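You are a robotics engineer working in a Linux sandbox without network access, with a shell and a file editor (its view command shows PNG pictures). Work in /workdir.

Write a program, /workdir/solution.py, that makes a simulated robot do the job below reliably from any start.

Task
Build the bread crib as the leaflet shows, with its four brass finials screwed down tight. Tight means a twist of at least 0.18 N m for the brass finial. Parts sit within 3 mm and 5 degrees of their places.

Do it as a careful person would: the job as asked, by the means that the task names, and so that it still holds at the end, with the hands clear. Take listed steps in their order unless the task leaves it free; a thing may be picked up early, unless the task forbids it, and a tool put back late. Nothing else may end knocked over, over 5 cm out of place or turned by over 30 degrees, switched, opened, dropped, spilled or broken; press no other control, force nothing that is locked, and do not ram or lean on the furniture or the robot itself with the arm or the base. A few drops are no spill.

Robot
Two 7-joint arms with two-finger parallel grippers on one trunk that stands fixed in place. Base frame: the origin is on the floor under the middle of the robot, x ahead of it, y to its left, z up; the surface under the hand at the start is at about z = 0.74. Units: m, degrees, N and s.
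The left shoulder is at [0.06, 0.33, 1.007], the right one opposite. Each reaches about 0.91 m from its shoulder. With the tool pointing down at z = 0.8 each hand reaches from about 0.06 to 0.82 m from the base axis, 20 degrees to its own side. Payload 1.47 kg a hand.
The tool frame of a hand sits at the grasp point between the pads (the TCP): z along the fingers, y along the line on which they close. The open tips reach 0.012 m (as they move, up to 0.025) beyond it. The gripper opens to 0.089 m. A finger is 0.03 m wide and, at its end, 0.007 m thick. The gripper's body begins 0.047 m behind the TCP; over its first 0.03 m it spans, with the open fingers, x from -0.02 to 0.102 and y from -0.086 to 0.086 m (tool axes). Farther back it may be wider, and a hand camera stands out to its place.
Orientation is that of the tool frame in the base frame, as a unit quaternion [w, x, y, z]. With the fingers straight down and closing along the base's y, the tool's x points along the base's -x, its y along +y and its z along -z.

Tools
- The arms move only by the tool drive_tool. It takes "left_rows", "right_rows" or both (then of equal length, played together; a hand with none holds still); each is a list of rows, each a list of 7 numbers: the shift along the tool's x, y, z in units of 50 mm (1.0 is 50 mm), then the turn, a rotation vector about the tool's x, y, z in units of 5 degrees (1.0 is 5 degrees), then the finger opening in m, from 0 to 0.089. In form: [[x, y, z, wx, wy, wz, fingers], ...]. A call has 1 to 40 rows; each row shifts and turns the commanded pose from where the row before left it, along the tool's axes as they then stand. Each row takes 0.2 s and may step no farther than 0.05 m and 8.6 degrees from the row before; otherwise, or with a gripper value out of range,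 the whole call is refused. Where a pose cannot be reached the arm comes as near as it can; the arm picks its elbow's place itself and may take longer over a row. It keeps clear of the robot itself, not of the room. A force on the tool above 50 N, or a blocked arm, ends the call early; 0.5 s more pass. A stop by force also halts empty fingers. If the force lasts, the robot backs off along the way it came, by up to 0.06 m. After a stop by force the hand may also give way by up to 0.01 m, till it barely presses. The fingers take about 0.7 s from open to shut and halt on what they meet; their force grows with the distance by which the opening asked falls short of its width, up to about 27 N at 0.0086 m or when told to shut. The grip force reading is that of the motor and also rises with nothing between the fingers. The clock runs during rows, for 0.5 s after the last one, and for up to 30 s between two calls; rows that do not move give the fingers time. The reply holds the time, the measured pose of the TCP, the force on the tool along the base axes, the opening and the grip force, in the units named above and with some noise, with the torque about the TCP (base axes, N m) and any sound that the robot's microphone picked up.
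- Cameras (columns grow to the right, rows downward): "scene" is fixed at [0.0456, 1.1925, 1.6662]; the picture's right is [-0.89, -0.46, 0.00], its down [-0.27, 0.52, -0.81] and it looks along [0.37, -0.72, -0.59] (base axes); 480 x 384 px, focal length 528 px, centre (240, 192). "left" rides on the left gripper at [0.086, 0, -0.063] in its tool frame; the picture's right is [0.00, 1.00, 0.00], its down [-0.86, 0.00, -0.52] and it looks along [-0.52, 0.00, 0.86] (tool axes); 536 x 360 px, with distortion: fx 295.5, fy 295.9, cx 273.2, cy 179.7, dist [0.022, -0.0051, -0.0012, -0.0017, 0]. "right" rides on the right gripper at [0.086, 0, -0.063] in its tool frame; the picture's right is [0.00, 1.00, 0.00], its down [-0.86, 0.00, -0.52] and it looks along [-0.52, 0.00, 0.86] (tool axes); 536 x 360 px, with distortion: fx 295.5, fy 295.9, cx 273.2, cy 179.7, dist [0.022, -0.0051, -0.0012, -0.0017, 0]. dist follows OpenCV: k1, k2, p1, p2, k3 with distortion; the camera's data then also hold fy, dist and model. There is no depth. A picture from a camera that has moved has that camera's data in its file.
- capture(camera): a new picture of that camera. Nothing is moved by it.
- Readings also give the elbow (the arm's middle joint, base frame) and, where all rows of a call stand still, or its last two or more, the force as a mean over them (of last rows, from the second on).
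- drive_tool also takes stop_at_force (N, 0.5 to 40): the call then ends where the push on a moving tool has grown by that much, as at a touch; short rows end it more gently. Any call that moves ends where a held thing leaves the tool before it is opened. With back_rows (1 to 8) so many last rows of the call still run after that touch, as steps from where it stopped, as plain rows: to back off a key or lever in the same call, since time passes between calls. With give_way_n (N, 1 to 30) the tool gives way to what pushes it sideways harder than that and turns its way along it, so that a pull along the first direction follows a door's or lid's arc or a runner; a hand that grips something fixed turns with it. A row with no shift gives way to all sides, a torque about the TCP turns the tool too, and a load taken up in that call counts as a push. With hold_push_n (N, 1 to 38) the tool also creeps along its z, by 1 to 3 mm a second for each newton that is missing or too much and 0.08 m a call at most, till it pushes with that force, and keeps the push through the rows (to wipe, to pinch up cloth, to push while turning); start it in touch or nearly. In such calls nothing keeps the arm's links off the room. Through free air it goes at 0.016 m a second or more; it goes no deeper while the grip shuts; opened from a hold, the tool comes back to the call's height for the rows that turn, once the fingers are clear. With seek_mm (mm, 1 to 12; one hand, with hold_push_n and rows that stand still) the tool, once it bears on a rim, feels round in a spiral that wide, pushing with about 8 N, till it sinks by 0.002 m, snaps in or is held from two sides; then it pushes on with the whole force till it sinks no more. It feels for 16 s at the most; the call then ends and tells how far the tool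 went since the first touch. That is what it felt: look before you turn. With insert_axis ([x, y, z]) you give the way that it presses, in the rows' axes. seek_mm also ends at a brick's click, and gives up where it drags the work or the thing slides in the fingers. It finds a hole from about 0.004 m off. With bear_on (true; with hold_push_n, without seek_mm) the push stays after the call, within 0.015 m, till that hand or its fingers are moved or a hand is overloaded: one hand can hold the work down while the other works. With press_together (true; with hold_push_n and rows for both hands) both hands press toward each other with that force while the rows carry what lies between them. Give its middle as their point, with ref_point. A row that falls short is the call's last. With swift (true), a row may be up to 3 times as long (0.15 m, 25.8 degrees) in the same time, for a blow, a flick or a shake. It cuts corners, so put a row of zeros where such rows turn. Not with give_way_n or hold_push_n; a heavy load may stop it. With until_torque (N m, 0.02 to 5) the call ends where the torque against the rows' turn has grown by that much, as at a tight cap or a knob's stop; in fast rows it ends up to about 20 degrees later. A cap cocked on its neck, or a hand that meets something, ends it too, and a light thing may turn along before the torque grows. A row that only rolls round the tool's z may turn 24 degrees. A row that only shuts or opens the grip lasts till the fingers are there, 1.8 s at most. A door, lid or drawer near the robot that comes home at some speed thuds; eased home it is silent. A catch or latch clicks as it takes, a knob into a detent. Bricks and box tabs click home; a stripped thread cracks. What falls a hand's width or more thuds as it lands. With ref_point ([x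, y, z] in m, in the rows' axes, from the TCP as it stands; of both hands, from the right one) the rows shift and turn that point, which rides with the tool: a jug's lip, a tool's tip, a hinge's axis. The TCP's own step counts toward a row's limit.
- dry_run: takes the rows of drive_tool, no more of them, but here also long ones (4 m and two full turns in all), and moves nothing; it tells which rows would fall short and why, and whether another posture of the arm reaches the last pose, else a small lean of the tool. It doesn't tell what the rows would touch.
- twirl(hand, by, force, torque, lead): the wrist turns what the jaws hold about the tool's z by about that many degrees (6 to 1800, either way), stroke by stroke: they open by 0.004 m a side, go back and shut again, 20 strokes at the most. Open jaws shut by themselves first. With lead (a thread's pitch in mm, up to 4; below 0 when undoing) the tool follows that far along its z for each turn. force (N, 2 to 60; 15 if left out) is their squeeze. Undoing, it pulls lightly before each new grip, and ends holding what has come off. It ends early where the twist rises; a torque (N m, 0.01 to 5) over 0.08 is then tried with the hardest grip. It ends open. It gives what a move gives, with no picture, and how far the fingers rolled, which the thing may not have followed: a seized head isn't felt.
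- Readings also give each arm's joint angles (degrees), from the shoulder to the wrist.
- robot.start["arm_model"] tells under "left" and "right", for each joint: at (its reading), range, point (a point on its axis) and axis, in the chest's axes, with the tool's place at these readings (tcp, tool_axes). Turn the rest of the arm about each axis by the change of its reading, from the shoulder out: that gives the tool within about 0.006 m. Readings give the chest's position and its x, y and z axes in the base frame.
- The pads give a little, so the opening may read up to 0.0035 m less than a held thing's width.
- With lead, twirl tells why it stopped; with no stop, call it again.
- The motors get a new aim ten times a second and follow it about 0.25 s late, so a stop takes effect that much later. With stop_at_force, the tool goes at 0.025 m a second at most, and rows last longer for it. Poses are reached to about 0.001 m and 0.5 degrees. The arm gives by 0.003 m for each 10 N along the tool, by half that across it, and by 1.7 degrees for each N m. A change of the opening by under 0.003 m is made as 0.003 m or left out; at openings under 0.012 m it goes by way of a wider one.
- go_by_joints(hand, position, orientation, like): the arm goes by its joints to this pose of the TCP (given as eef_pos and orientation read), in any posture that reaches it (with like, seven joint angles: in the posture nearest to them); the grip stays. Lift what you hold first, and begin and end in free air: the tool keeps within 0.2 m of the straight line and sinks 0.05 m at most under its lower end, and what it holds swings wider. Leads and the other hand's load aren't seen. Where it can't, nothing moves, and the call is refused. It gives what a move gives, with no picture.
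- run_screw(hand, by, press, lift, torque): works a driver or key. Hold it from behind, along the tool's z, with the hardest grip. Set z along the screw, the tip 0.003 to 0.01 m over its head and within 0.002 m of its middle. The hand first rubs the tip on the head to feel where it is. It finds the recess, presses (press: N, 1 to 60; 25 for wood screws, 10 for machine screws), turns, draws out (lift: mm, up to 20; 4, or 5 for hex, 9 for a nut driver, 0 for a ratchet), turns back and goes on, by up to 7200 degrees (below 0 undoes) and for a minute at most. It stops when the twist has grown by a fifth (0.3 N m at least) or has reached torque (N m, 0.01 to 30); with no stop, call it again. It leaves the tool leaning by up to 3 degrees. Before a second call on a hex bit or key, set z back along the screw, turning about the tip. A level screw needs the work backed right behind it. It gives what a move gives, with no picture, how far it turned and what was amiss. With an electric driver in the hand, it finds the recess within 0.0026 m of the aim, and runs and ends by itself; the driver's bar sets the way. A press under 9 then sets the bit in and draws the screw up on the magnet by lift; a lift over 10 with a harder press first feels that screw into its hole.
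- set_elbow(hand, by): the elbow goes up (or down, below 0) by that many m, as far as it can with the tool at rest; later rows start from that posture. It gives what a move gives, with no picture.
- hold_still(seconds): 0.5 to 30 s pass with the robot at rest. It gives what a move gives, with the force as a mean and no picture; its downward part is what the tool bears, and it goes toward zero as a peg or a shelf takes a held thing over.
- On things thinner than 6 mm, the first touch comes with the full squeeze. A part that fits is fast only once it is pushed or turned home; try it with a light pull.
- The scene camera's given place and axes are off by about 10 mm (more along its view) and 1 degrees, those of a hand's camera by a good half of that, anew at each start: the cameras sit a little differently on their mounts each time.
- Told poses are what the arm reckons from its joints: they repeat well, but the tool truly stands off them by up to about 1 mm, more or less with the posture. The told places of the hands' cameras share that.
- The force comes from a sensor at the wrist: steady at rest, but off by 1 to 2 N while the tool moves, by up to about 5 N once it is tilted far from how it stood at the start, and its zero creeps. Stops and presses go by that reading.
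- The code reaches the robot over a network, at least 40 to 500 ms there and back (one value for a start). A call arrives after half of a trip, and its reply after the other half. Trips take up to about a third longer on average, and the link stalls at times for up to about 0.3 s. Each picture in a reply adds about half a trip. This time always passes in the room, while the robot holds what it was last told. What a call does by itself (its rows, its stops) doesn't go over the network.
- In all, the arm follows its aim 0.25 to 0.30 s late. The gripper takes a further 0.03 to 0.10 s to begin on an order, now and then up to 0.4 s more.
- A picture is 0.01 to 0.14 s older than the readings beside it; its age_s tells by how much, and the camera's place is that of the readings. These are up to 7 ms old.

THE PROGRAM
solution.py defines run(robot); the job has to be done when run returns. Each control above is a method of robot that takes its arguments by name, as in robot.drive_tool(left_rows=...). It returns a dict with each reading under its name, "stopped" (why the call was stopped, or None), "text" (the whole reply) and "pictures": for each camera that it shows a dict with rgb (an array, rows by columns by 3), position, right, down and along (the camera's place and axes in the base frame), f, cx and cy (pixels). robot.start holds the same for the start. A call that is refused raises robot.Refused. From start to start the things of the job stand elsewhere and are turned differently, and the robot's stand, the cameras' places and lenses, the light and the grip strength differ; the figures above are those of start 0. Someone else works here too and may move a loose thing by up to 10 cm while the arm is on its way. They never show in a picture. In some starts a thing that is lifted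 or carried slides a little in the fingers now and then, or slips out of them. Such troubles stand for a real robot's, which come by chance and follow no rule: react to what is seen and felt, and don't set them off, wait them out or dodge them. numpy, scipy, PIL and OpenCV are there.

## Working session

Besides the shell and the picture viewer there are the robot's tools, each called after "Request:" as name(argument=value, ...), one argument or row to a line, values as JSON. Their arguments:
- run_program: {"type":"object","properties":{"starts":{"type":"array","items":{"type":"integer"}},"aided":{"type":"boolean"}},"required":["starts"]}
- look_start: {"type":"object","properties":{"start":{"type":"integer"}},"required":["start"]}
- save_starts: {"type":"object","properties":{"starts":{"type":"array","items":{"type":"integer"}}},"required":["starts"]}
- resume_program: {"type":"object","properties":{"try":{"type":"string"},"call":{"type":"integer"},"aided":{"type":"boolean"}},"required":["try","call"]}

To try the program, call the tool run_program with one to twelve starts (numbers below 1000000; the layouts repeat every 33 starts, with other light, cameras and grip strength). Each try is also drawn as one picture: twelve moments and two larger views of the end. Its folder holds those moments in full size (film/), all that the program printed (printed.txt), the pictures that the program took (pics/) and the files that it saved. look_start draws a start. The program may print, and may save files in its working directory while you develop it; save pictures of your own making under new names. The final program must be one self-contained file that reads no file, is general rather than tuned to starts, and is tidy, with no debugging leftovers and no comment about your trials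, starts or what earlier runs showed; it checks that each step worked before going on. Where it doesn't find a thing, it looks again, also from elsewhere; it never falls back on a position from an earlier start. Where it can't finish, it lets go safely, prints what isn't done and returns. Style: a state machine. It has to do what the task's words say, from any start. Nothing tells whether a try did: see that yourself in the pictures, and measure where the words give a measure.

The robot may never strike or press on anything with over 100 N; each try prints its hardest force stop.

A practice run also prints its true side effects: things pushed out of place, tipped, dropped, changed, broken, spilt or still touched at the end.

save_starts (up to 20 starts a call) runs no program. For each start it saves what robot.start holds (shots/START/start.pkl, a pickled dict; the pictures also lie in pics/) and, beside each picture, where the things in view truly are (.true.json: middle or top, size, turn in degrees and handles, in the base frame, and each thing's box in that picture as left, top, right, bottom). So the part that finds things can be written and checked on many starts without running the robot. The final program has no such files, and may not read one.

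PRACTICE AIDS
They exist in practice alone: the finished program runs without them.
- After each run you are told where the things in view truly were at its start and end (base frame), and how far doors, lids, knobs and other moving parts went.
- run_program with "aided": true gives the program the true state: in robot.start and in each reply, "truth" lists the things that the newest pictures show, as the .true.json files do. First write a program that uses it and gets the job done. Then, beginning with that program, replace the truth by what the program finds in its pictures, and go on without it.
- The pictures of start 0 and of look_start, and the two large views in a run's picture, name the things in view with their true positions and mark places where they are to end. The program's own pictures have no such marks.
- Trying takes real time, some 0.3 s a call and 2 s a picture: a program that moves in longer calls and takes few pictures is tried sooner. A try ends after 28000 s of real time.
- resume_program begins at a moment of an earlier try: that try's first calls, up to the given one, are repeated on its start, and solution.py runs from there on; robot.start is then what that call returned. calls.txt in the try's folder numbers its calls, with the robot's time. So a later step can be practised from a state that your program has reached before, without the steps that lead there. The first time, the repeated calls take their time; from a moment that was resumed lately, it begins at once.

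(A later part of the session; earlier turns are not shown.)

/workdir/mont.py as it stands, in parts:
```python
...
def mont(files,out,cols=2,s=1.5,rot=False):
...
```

```bash
cd /workdir && ls && cat src/p1_geo.py src/p2_arm.py src/dev.py e.py
```

```text
ba.py
e.py
he_left.npy
lay.py
mont.py
pics
runs
sh.py
shots
solution.py
src
start0
t.py
view
vis0.py
xlib.py
"""Builds the bread crib: spindles, posts, long rails, short rails, finials.

Lengths are in metres and angles in degrees. A pose is a 4 x 4 matrix in the base frame.
"""
import itertools
from dataclasses import dataclass, field
from functools import cached_property

import cv2
import numpy as np
from scipy.spatial import ConvexHull
from scipy.spatial.transform import Rotation

TABLE_Z = 0.74
UP = np.array([0.0, 0.0, 1.0])


# ---------------------------------------------------------------- poses

def shift(x=0.0, y=0.0, z=0.0):
    pose = np.eye(4)
    pose[:3, 3] = x, y, z
    return pose


def turn(x=0.0, y=0.0, z=0.0):
    """The pose that turns by this rotation vector."""
    pose = np.eye(4)
    pose[:3, :3] = cv2.Rodrigues(np.radians([x, y, z]))[0]
    return pose


def invert(pose):
    inverse = np.eye(4)
    inverse[:3, :3] = pose[:3, :3].T
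    inverse[:3, 3] = -pose[:3, 3] @ pose[:3, :3]
    return inverse


def apply(pose, points):
    return np.asarray(points) @ pose[:3, :3].T + pose[:3, 3]


def rotation_of(pose):
    return Rotation.from_matrix(pose[:3, :3]).as_rotvec(degrees=True)


def heading(vector):
    return float(np.degrees(np.arctan2(vector[1], vector[0])))


def wrap(angle, period=360.0):
    return (angle + period / 2) % period - period / 2


def norm(vectors):
    return np.linalg.norm(vectors, axis=-1)


def lean_of(pose):
    """The angle between a part's own z and the vertical."""
    return float(np.degrees(np.arccos(np.clip(pose[2, 2], -1, 1))))


FINGERS_DOWN = turn(x=180)


# ---------------------------------------------------------------- arms

OPEN = 0.089
ROW_SHIFT, ROW_TURN = 0.05, 5.0
WRIST_BEHIND, WRIST_ASIDE, WRIST_RANGE = 0.247, 0.076, 0.642
MAX_TWIST = 152.0


class Arm:
    """One arm. It keeps track of the commanded pose, to which all rows refer."""

    def __init__(self, robot, side):
        self.robot, self.side, self.reply = robot, side, robot.start
        model = robot.start["arm_model"][side]
        self.shoulder = np.add(robot.start["chest position"], model["point"][0])
        self.outward = np.sign(self.shoulder[1])
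        self.roll_sign = np.sign(model["axis"][6][2])
        self.aim = self.pose
        self.opening = OPEN
        self.camera_error = np.zeros(6)

    def reading(self, name):
        return self.reply[f"{self.side}_{name}"]

    @property
    def pose(self):
        w, x, y, z = self.reading("orientation")
        pose = shift(*self.reading("eef_pos"))
        pose[:3, :3] = Rotation.from_quat([x, y, z, w]).as_matrix()
        return pose

    @property
    def width(self):
        return self.reading("grip_width")

    def polar(self, pose):
        """Radius, azimuth, height, twist and lean (sideways, outward) of a tool pose, seen from the shoulder."""
        offset = pose[:3, 3] - self.shoulder
        azimuth = heading(offset)
        local = turn(z=-azimuth) @ pose
        along = local[:3, 2]
        tilt = np.degrees(np.arctan2(norm(along[:2]), -along[2]))
        outward, sideways = tilt * along[:2] / max(norm(along[:2]), 1e-9)
        twist = heading((turn(-sideways, outward) @ local)[:3, 0])
        return np.array([norm(offset[:2]), azimuth, pose[2, 3], twist, sideways, outward])

    def at(self, radius, azimuth, height, twist=0.0, sideways=0.0, outward=0.0):
        """The tool pose with these polar coordinates. With no twist the camera is on the far side."""
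        return (shift(*self.shoulder[:2], height) @ turn(z=azimuth) @ shift(radius)
                @ turn(sideways, -outward) @ turn(z=twist) @ FINGERS_DOWN)

    def slack(self, pose):
        """How much farther the arm could stretch at this pose."""
        offset = pose[:3, 3] - WRIST_BEHIND * pose[:3, 2] - self.shoulder
        along = offset @ pose[:3, 2]
        return WRIST_RANGE - np.hypot(along, norm(offset - along * pose[:3, 2]) - WRIST_ASIDE)

    def reaches(self, pose):
        if self.slack(pose) < 0:
            return False
        radius, _, _, twist = self.polar(pose)[:4]
        return radius > 0.25 and abs(twist) < MAX_TWIST

    def drawn_in(self, polar):
        """The pose of these polar coordinates, brought as far toward the shoulder as the reach demands."""
        polar = np.array(polar)
        while (slack := self.slack(self.at(*polar))) < -1e-4 and polar[0] > 0.3:
            polar[0] += slack
        return self.at(*polar)

    def drive(self, poses, **options):
        """Plays one row a pose. Returns why it was stopped, or None."""
        for first in range(0, len(poses), 40):
            rows = []
            for pose in poses[first:first + 40]:
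                step = invert(self.aim) @ pose
                rows.append([*map(float, step[:3, 3] / ROW_SHIFT), *map(float, rotation_of(step) / ROW_TURN),
                             float(self.opening)])
                self.aim = pose
            self.reply = self.robot.drive_tool(**{f"{self.side}_rows": rows}, **options)
            if self.reply["stopped"]:
                self.aim = self.pose
                return self.reply["stopped"]
        return None

    def swing(self, *targets):
        """Goes through the targets in free air, on arcs about the shoulder, and comes to rest."""
        here = self.polar(self.aim)
        here[3] += 360 * round((self.roll_sign * self.reading("joint angles")[6] - here[3]) / 360)
        poses = []
        for target in targets:
            change = self.polar(target) - here
            way = norm([change[0], np.radians(change[1]) * (here[0] + max(change[0], 0)), change[2]])
            angle = abs(change[1] + change[3]) + norm(change[4:]) + 0.3 * abs(change[1])
            count = int(np.ceil(max(way / 0.035, angle / 7.5, 1e-3)))
            poses += [self.drawn_in(here + change * (k + 1) / count) for k in range(count)]
            here = here + change
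        stopped = self.drive(poses + 2 * poses[-1:])
        if not stopped:
            self.correct_aim()
        return stopped

    def correct_aim(self):
        """At rest in free air the tool stands at the commanded pose, which keeps the reckoning from drifting."""
        error = invert(self.aim) @ self.pose
        share = 1.0 if norm(error[:3, 3]) > 0.0015 or norm(rotation_of(error)) > 0.8 else 0.25
        self.aim = self.aim @ shift(*share * error[:3, 3]) @ turn(*share * rotation_of(error))

    def slide(self, way, step=0.02, force=None):
        """Moves straight by a vector; with a force, only till a touch. Returns why it was stopped, or None."""
        start, way = self.aim, np.asarray(way, float)
        count = int(np.ceil(max(norm(way) / step, 1e-3)))
        poses = [shift(*way * (k + 1) / count) @ start for k in range(count)]
        stopped = self.drive(poses + poses[-1:], **({"stop_at_force": force} if force else {}))
        if stopped and "row's line" in stopped:
            self.aim = shift(*way * ((self.pose - start)[:3, 3] @ way) / (way @ way)) @ start
        return stopped

    def set_fingers(self, opening):
        self.opening = opening
        self.drive([self.aim])

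    def look(self):
        return View(self, self.robot.capture(camera=self.side)["pictures"][self.side])


# ---- development only: records every call
import pickle as _pickle, time as _time
np.set_printoptions(precision=4, suppress=True, linewidth=200)
def _pack(r):
    r = dict(r)
    if r.get("pictures"):
        r["pictures"] = {k: {**p, "rgb": cv2.imencode(".png", p["rgb"])[1]} for k, p in r["pictures"].items()}
    return r
class _Recorder:
    def __init__(self, robot):
        self.robot, self.start, self.Refused, self.n = robot, robot.start, robot.Refused, 0
        self.file = open("record.pkl", "wb"); self.put("start", {}, robot.start)
    def put(self, name, args, reply):
        _pickle.dump((name, args, _pack(reply)), self.file); self.file.flush()
    def __getattr__(self, name):
        def call(**args):
            self.n += 1
            try: reply = getattr(self.robot, name)(**args)
            except self.Refused as e:
                self.put(name, args, {"refused": str(e)}); raise
            self.put(name, args, reply); return reply
        return call
_run = run
def run(robot):
    t = _time.time(); _run(_Recorder(robot)); print("real", round(_time.time() - t), "cpu", round(_time.process_time()))

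class View:
    def __init__(s,arm,pic): pass
def run(robot):
    arms=[Arm(robot,s) for s in ('left','right')]
    tr=robot.start['truth'];tr=tr['things'] if isinstance(tr,dict) else tr
    b=np.array([t for t in tr if t['name']=='crib base'][0]['centre'])
    def park(a): a.swing(a.at(0.36,50*a.outward,1.08))
    for a in arms:
        a.slide([0,0,max(0.001,1.08-a.aim[2,3])]);park(a)
    for a in arms:
        for r,az,z in [(0.5,25,1.12),(0.72,22,1.08),(0.74,-3,1.08),(0.74,-28,1.08),(0.52,-35,1.12),(0.5,-5,1.12)]:
            s=a.swing(a.at(r,az*a.outward,z,outward=31));a.look()
            if s: print(s)
        r,az=a.polar(shift(*b))[:2]
        for tw,out in [(0,35),(70,12),(140,0),(-70,12),(-140,0)]:
            T=a.at(r,az,0.98,tw,0,out)
            cam=T@shift(0.086,0,-0.063);d=T[:3,:3]@[-0.40,0,0.916]
            hit=cam[:3,3]+d*(0.79-cam[2,3])/d[2]
            T=shift(*(b-hit)[:2],0)@T
            s=a.swing(a.drawn_in(a.polar(T)));a.look()
            print(a.side,tw,(a.pose-a.aim)[:3,3]*1000,a.reading('joint angles'),s)
        park(a)
```

```bash
cd /workdir && ls runs | tail -30 && du -sh runs && df -h . && cat mont.py lay.py && ls runs/017_start0 && ls runs/017_start0/pics | head
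```

```text
003_start0
004_start0
005_start0
006_start0
007_start0
008_start0
009_start0
010_start0
011_start0
012_start0
013_start0
014_start0
015_start0
016_start0
017_start0
017_start1
017_start10
017_start11
017_start2
017_start3
017_start4
017_start5
017_start6
017_start7
017_start8
017_start9
380M	runs
Filesystem      Size  Used Avail Use% Mounted on
/dev/vda        252G  1.9G   80G   3% /
import cv2,sys,numpy as np
def mont(files,out,cols=2,s=1.5,rot=False):
    ims=[]
    for f in files:
        im=cv2.imread(f) if isinstance(f,str) else f
        if rot: im=im[::-1,::-1]
        im=cv2.resize(im,None,fx=s,fy=s,interpolation=cv2.INTER_CUBIC)
        if isinstance(f,str): cv2.putText(im,f.split('/')[-1],(4,14),0,0.5,(0,255,255),1)
        ims.append(im)
    h=max(i.shape[0] for i in ims);w=max(i.shape[1] for i in ims)
    ims=[cv2.copyMakeBorder(i,0,h-i.shape[0],0,w-i.shape[1],cv2.BORDER_CONSTANT) for i in ims]
    while len(ims)%cols: ims.append(np.zeros_like(ims[0]))
    cv2.imwrite(out,np.vstack([np.hstack(ims[i:i+cols]) for i in range(0,len(ims),cols)]))
if __name__=='__main__':
    mont(sys.argv[5:],'view/'+sys.argv[1]+'.png',int(sys.argv[2]),float(sys.argv[3]),sys.argv[4]=='1')
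import json,pickle,glob
for i in range(33):
    try: s=pickle.load(open(f'shots/{i}/start.pkl','rb'))
    except: continue
    seen={}
    for c in ['scene','left','right']:
        for t in json.load(open(f'shots/{i}/pics/000_{c}.true.json'))['things']:
            seen[(t['name'],tuple(t['centre']))]=t
    out={}
    for (n,c),t in seen.items(): out.setdefault(n,[]).append(t)
    b=out['crib base'][0]
    sp=out.get('ash spindle',[])
    print(i,'base',b['centre'],b['yaw'],b['size'],'sh',s['arm_model']['left']['point'][0],s['chest position'],'L',s['left_eef_pos'],'R',s['right_eef_pos'])
    print('    sp',len(sp),sp[0]['centre'],sp[-1]['centre'],sp[0]['yaw'],{n:[(t['centre'][0],t['centre'][1],t['yaw']) if 'rail' in n else tuple(t['centre'][:2]) for t in v] for n,v in out.items() if n not in('crib base','ash spindle')})
calls.txt
film
film.png
pics
printed.txt
record.pkl
solution.py
000_left.json
000_left.png
000_right.json
000_right.png
000_scene.json
000_scene.png
008_left.json
008_left.png
011_left.json
011_left.png
```

```bash
cd /workdir && cat > rec.py <<'E'
import pickle,cv2,numpy as np
def load(run):
    f=open(f'/workdir/runs/{run}/record.pkl','rb');out=[]
    while True:
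        try: out.append(pickle.load(f))
        except (EOFError,pickle.UnpicklingError): return out
def unpack(p): return {**p,'rgb':cv2.imdecode(p['rgb'],cv2.IMREAD_COLOR)}
def things(r):
    t=r.get('truth') or []
    return t['things'] if isinstance(t,dict) else t
def shots(run):
    "list of (call index, side, picture, last motion reply, capture reply)"
    out=[];last=None
    for i,(n,a,r) in enumerate(load(run)):
        if n=='capture': out.append((i,a['camera'],unpack(r['pictures'][a['camera']]),last,r))
        elif 'refused' not in r: last=r
    return out
E
python3 - <<'E'
from rec import *
from mont import mont
s=shots('017_start3')
print(len(s)); print({k:v for k,v in s[0][2].items() if k!='rgb'})
print(things(s[0][4])[:3]); print(s[0][4].keys())
mont([x[2]['rgb'][:,:,::-1] for x in s[:6]+s[11:17]],'view/a.png',3,1.0)
R=load('017_start3')[0][2]
print(R.keys()); print(R['arm_model']['left'])
for k in range(12):
    T={}
    for n,a,r in load(f'017_start{k}'):
        for t in things(r): T[(t['name'],tuple(t['centre']))]=t
    print(k,len(T),[(t['name'],t['centre'],t['yaw'],t['size']) for t in T.values() if not any(w in t['name'] for w in('spindle','post','rail','finial','base'))])
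E
```

```text
22
{'position': array([0.5508, 0.5588, 1.2188]), 'right': array([ 0.424 , -0.9057,  0.0016]), 'down': array([-0.9056, -0.424 ,  0.0062]), 'along': array([-0.0049, -0.004 , -1.    ]), 'f': 295.5, 'cx': 273.2, 'cy': 179.7, 'fy': 295.9, 'dist': array([ 0.022 , -0.0051, -0.0012, -0.0017,  0.    ]), 'model': 'radial', 'age_s': 0.042}
[{'name': 'crib base', 'centre': [0.517, 0.076, 0.807], 'size': [0.25, 0.146, 0.135], 'yaw': 15.0, 'tilt': 0, 'foot_top_z': [0.74, 0.875]}, {'name': 'ash spindle', 'centre': [0.564, 0.399, 0.804], 'size': [0.012, 0.012, 0.118], 'yaw': -90.0, 'tilt': 0, 'foot_top_z': [0.745, 0.863]}, {'name': 'ash spindle', 'centre': [0.564, 0.353, 0.804], 'size': [0.012, 0.012, 0.118], 'yaw': -90.0, 'tilt': 0, 'foot_top_z': [0.745, 0.863]}]
dict_keys(['stopped', 'text', 'taken', 'truth', 'pictures'])
dict_keys(['stopped', 'text', 't', 'left_eef_pos', 'left_orientation', 'left_force', 'left_torque', 'left_grip_width', 'left_grasp_force', 'left_joint angles', 'left_elbow', 'right_eef_pos', 'right_orientation', 'right_force', 'right_torque', 'right_grip_width', 'right_grasp_force', 'right_joint angles', 'right_elbow', 'chest position', 'chest axes', 'truth', 'pictures', 'arm_model'])
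{'at': [39.81, -12.44, -13.47, 121.01, -2.98, 71.19, -152.39], 'range': [[-175.0, 175.0], [-116.0, 118.0], [-175.0, 175.0], [-3.0, 181.0], [-175.0, 175.0], [-95.0, 178.0], [-175.0, 175.0]], 'point': [[0.06, 0.33, 0.0], [0.06, 0.33, 0.0], [0.0115, 0.3704, 0.2861], [0.0576, 0.3479, 0.2971], [0.3689, 0.1897, 0.2595], [0.3689, 0.1897, 0.2595], [0.4361, 0.1544, 0.1624]], 'axis': [[0.0, 0.0, -1.0], [0.6402, 0.7682, 0.0], [0.1655, -0.138, -0.9765], [0.4478, 0.8927, -0.0502], [-0.8384, 0.4387, 0.3235], [0.4633, 0.8862, -0.0011], [0.0015, 0.0004, 1.0]], 'slides': [False, False, False, False, False, False, False], 'tcp': [0.4358, 0.1543, 0.0126], 'tool_axes': [[-1.0, -0.0002, 0.0015], [-0.0002, 1.0, -0.0004], [-0.0015, -0.0004, -1.0]]}
0 17 []
1 18 []
2 16 []
3 17 []
4 16 []
5 16 []
6 18 []
7 16 []
8 16 []
9 16 []
10 16 []
11 16 []
```

View /workdir/view/a.png

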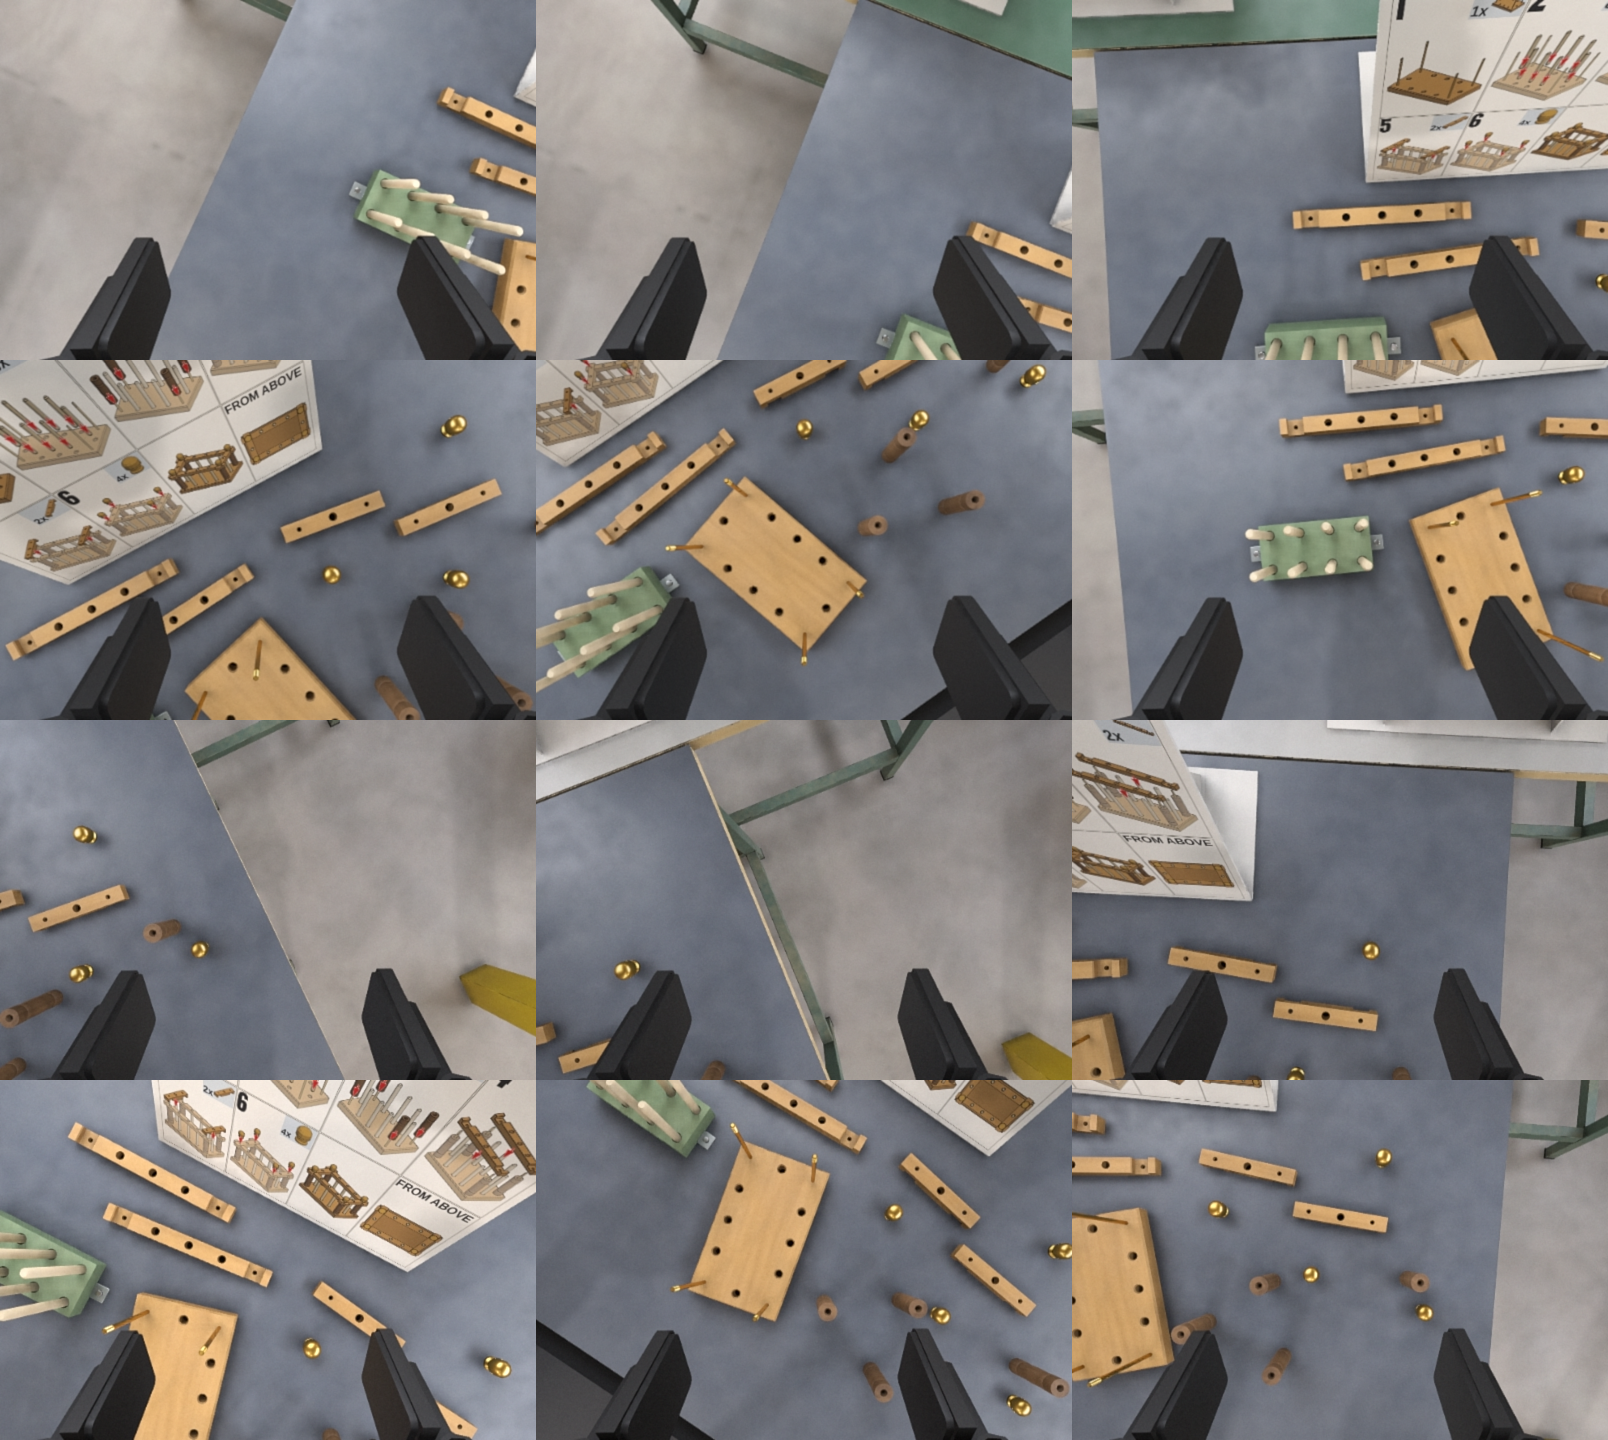

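```bash
cd /workdir && python3 - <<'E'
from rec import *
from mont import mont
ims=[]
for k in range(12):
    s=shots(f'017_start{k}')
    ims.append(s[16 if k%2 else 4][2]['rgb'][:,:,::-1])
mont(ims,'view/a.png',3,1.0)
E
```

```text
(no output)
```

View /workdir/view/a.png

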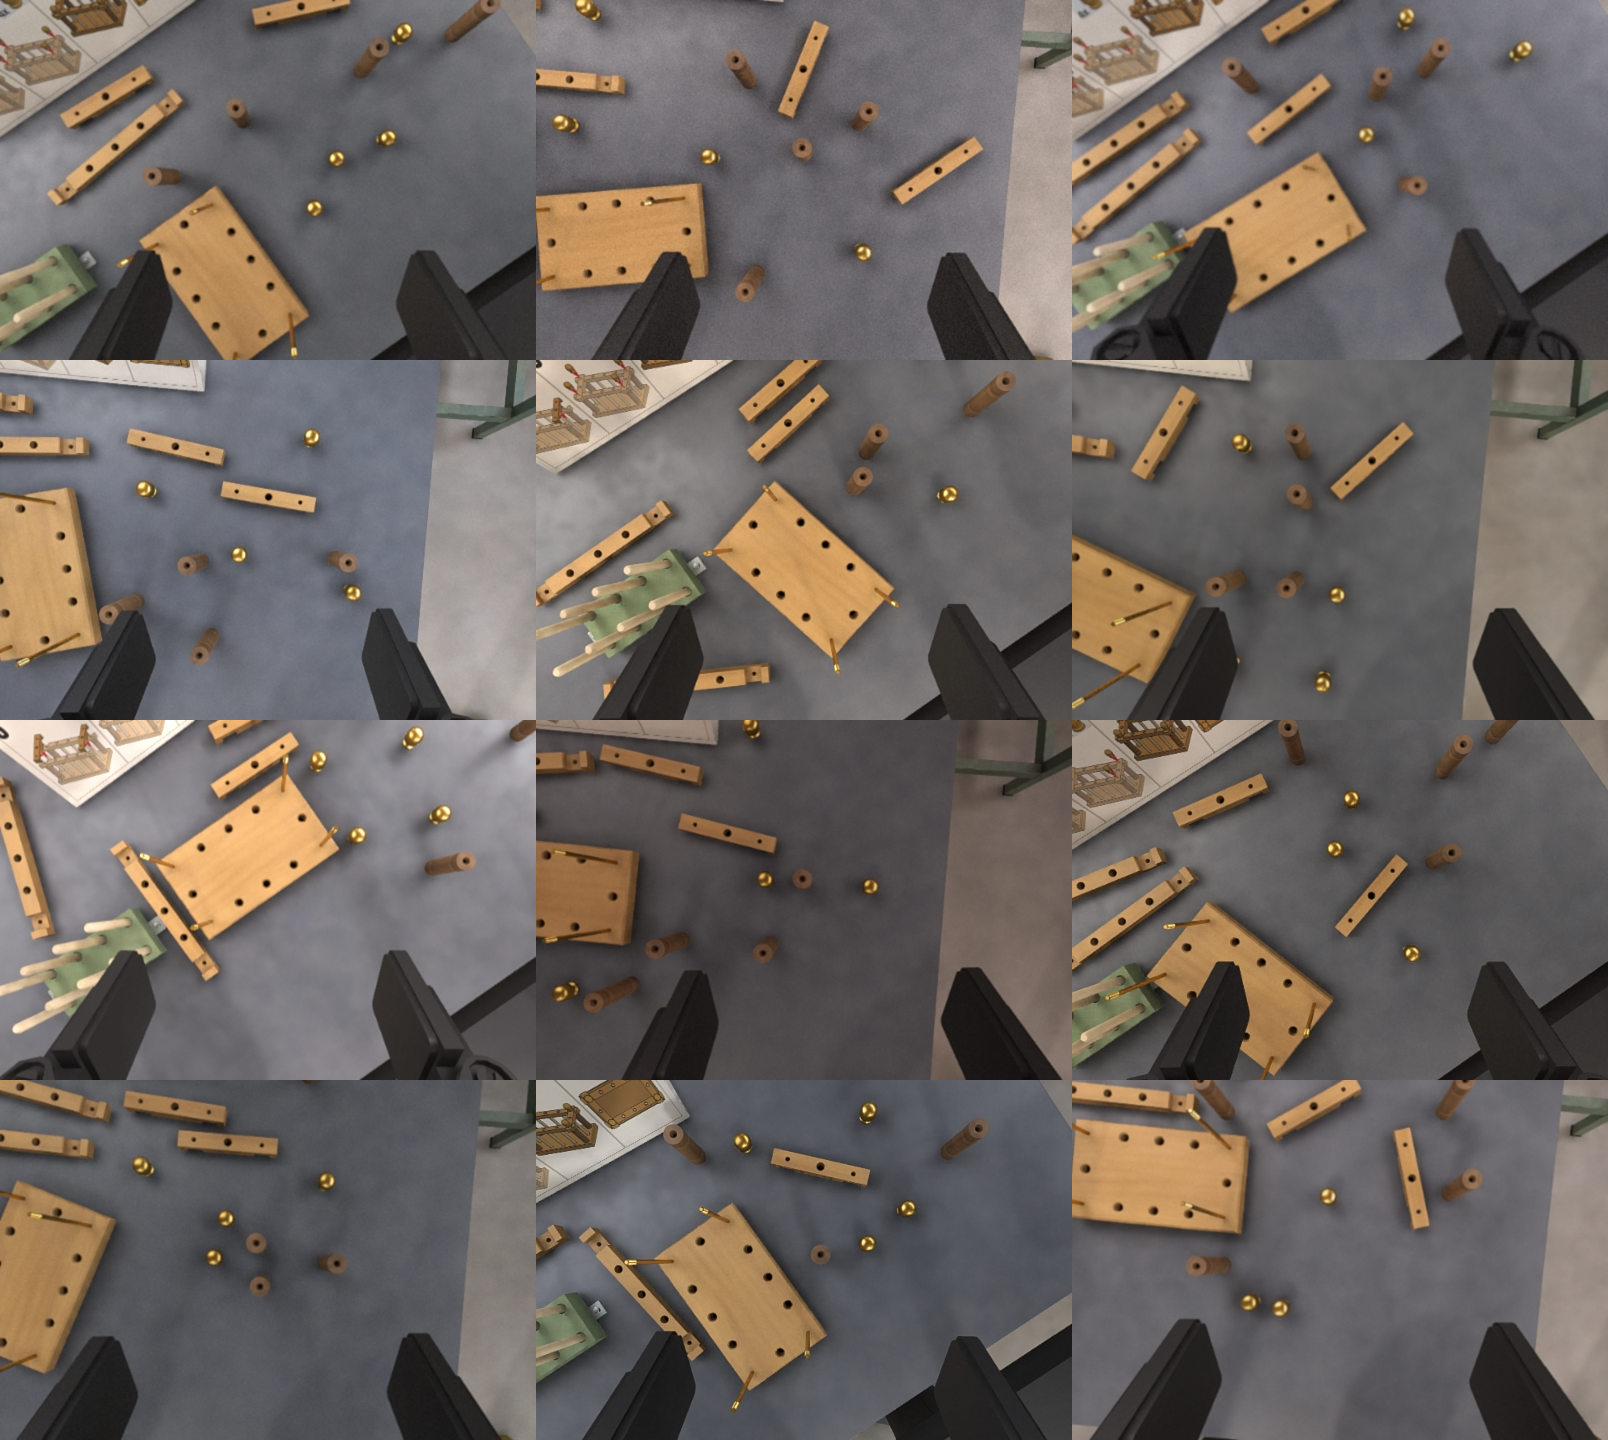

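```bash
cd /workdir && cat vis0.py | head -40; python3 - <<'E'
from rec import *
import json
for k in range(12):
    R=load(f'017_start{k}')
    r=R[0][2]
    b=[t for t in things(r) if 'base' in t['name']][0]
    print(k,r['chest position'],r['chest axes'],b['foot_top_z'],{c:(round(p['f'],1),round(p['cx'],1),round(p['cy'],1),p.get('dist')) for c,p in r['pictures'].items() if c=='left'},r['pictures']['scene']['position'])
E
cat runs/017_start6/printed.txt | head -30; sed -n 1,12p runs/017_start6/calls.txt | cut -c1-200
```

```text
import numpy as np,cv2,pickle
from scipy.spatial.transform import Rotation as Rot
from scipy.optimize import least_squares
from scipy.ndimage import map_coordinates
np.set_printoptions(precision=3,suppress=True,linewidth=200)
def campose(pic,he=np.zeros(6)):
    R=np.array([pic['right'],pic['down'],pic['along']]).T
    u,_,vt=np.linalg.svd(R);R=u@vt
    return np.array(pic['position'])+R@he[:3],R@Rot.from_rotvec(he[3:]).as_matrix()
def proj(pic,P,he=np.zeros(6)):
    p,R=campose(pic,he);X=(np.asarray(P)-p)@R
    x,y=X[...,0]/X[...,2],X[...,1]/X[...,2]
    k1,k2,p1,p2,k3=pic['dist'];r2=x*x+y*y;k=1+k1*r2+k2*r2*r2
    return np.stack([pic['f']*(x*k+2*p1*x*y+p2*(r2+2*x*x))+pic['cx'],pic['fy']*(y*k+p1*(r2+2*y*y)+2*p2*x*y)+pic['cy']],-1)
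def rect(pic,he,o,ex,ey,w,h,s):
    a,b=np.meshgrid(np.arange(-w/2,w/2,s),np.arange(-h/2,h/2,s))
    uv=proj(pic,np.array(o)+a[...,None]*np.array(ex)+b[...,None]*np.array(ey),he).astype(np.float32)
    return cv2.remap(pic['rgb'],uv[...,0],uv[...,1],cv2.INTER_CUBIC)
0 [0.0, -0.0001, 1.0071] [[1.0, 0.0, 0.0], [0.0, 1.0, 0.0], [0.0, 0.0, 1.0]] [0.74, 0.875] {'left': (295.5, 273.2, 179.7, array([ 0.022 , -0.0051, -0.0012, -0.0017,  0.    ]))} [0.0456 1.1925 1.6662]
1 [-0.0001, 0.0001, 1.007] [[1.0, 0.0004, 0.0], [-0.0004, 1.0, 0.0], [0.0, 0.0, 1.0]] [0.74, 0.875] {'left': (295.5, 273.2, 179.7, array([ 0.022 , -0.0051, -0.0012, -0.0017,  0.    ]))} [0.2476 0.7214 1.6824]
2 [0.0002, 0.0002, 1.007] [[1.0, 0.0, 0.0], [0.0, 1.0, 0.0], [0.0, 0.0, 1.0]] [0.74, 0.875] {'left': (295.5, 273.2, 179.7, array([ 0.022 , -0.0051, -0.0012, -0.0017,  0.    ]))} [0.2018 0.713  1.3994]
3 [0.0, -0.0, 1.007] [[1.0, 0.0004, 0.0], [-0.0004, 1.0, 0.0], [0.0, 0.0, 1.0]] [0.74, 0.875] {'left': (295.5, 273.2, 179.7, array([ 0.022 , -0.0051, -0.0012, -0.0017,  0.    ]))} [0.1084 0.8873 1.6901]
4 [0.0001, 0.0001, 1.007] [[1.0, 0.0004, 0.0], [-0.0004, 1.0, 0.0], [0.0, 0.0, 1.0]] [0.74, 0.875] {'left': (295.5, 273.2, 179.7, array([ 0.022 , -0.0051, -0.0012, -0.0017,  0.    ]))} [0.4465 0.6559 1.5563]
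5 [-0.0001, -0.0001, 1.007] [[1.0, 0.0004, 0.0], [-0.0004, 1.0, 0.0], [0.0, 0.0, 1.0]] [0.74, 0.875] {'left': (295.5, 273.2, 179.7, array([ 0.022 , -0.0051, -0.0012, -0.0017,  0.    ]))} [0.1807 1.1417 1.5387]
6 [-0.0, -0.0001, 1.007] [[1.0, 0.0004, 0.0], [-0.0004, 1.0, 0.0], [0.0, 0.0, 1.0]] [0.74, 0.875] {'left': (295.5, 273.2, 179.7, array([ 0.022 , -0.0051, -0.0012, -0.0017,  0.    ]))} [0.1274 0.602  1.4569]
7 [-0.0, -0.0, 1.0072] [[1.0, 0.0004, 0.0], [-0.0004, 1.0, 0.0], [0.0, 0.0, 1.0]] [0.74, 0.875] {'left': (295.5, 273.2, 179.7, array([ 0.022 , -0.0051, -0.0012, -0.0017,  0.    ]))} [0.2665 0.7527 1.3446]
8 [-0.0001, 0.0002, 1.0071] [[1.0, 0.0004, 0.0], [-0.0004, 1.0, 0.0], [0.0, 0.0, 1.0]] [0.74, 0.877] {'left': (295.5, 273.2, 179.7, array([ 0.022 , -0.0051, -0.0012, -0.0017,  0.    ]))} [0.2468 0.6426 1.7476]
9 [0.0002, -0.0001, 1.0068] [[1.0, 0.0004, 0.0], [-0.0004, 1.0, 0.0], [0.0, 0.0, 1.0]] [0.74, 0.875] {'left': (295.5, 273.2, 179.7, array([ 0.022 , -0.0051, -0.0012, -0.0017,  0.    ]))} [ 0.3533 -0.6867  1.4595]
10 [0.0002, -0.0, 1.007] [[1.0, 0.0004, 0.0], [-0.0004, 1.0, 0.0], [0.0, 0.0, 1.0]] [0.74, 0.875] {'left': (295.5, 273.2, 179.7, array([ 0.022 , -0.0051, -0.0012, -0.0017,  0.    ]))} [0.4281 0.9884 1.4718]
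11 [0.0001, 0.0, 1.007] [[1.0, 0.0004, 0.0], [-0.0004, 1.0, 0.0], [0.0, 0.0, 1.0]] [0.74, 0.875] {'left': (295.5, 273.2, 179.7, array([ 0.022 , -0.0051, -0.0012, -0.0017,  0.    ]))} [0.2991 0.7571 1.6797]
left 0 [-0.3126 -0.6954 -0.3   ] [30.0, -5.9, 1.8, 136.8, 0.5, 14.1, -0.3] None
left 70 [0.1429 0.2039 0.075 ] [29.5, 15.3, -0.3, 99.0, 0.5, 53.8, 67.2] None
left 140 [ 0.0773  0.1974 -0.225 ] [38.8, 28.1, -11.9, 77.6, 5.9, 74.7, 135.1] None
left -70 [-0.0241 -0.1484 -0.15  ] [18.1, 16.2, 18.2, 98.6, -7.0, 54.3, -63.1] None
left -140 [ 0.1661 -0.6367 -0.15  ] [13.8, 30.4, 27.2, 76.8, -13.8, 76.1, -130.3] None
right 0 [-0.3975 -0.0385 -0.525 ] [-66.4, 31.5, 101.5, 131.4, -63.0, 31.4, 44.1] None
right 70 [-0.2483  0.0814 -0.675 ] [-26.1, 47.1, 84.3, 95.6, -54.2, 71.8, -36.0] None
right 140 [-0.3582 -0.0334 -0.3   ] [-11.6, 57.6, 84.4, 73.5, -57.4, 94.3, -110.0] None
right -70 [-0.3896 -0.1261  0.    ] [-22.7, 28.3, 63.1, 97.7, -30.1, 59.3, 86.7] None
right -140 [ 0.1476  0.2542 -0.375 ] [-0.7, 35.0, 45.1, 76.4, -24.6, 78.5, 152.4] None
real 64 cpu 1
1 1.5 s drive_tool
2 9.6 s drive_tool
3 11.6 s drive_tool
4 19.7 s drive_tool
5 22.7 s drive_tool
6 23.1 s capture
7 26.0 s drive_tool
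8 26.4 s capture
9 29.9 s drive_tool
10 30.2 s capture
11 33.7 s drive_tool
12 34.0 s capture
```

```bash
cd /workdir && python3 - <<'E'
import json,glob,collections
D=collections.defaultdict(lambda:collections.defaultdict(set))
for i in range(33):
    for c in ['scene','left','right']:
        for t in json.load(open(f'shots/{i}/pics/000_{c}.true.json'))['things']:
            D[t['name']][(tuple(t['size']),tuple(t['foot_top_z']),t['tilt'])].add(i)
for n,v in D.items():
    print(n)
    for k,s in v.items(): print('   ',k,len(s),sorted(s) if len(s)<12 else '')
E
```

```text
crib base
    ((0.25, 0.146, 0.135), (0.74, 0.875), 0) 32 
    ((0.25, 0.146, 0.135), (0.74, 0.877), 1) 1 [8]
ash spindle
    ((0.012, 0.012, 0.118), (0.745, 0.863), 0) 33 
turned post
    ((0.026, 0.026, 0.084), (0.74, 0.824), 0) 33 
long rail
    ((0.256, 0.024, 0.016), (0.74, 0.756), 0) 33 
short rail
    ((0.152, 0.024, 0.016), (0.74, 0.756), 0) 33 
```

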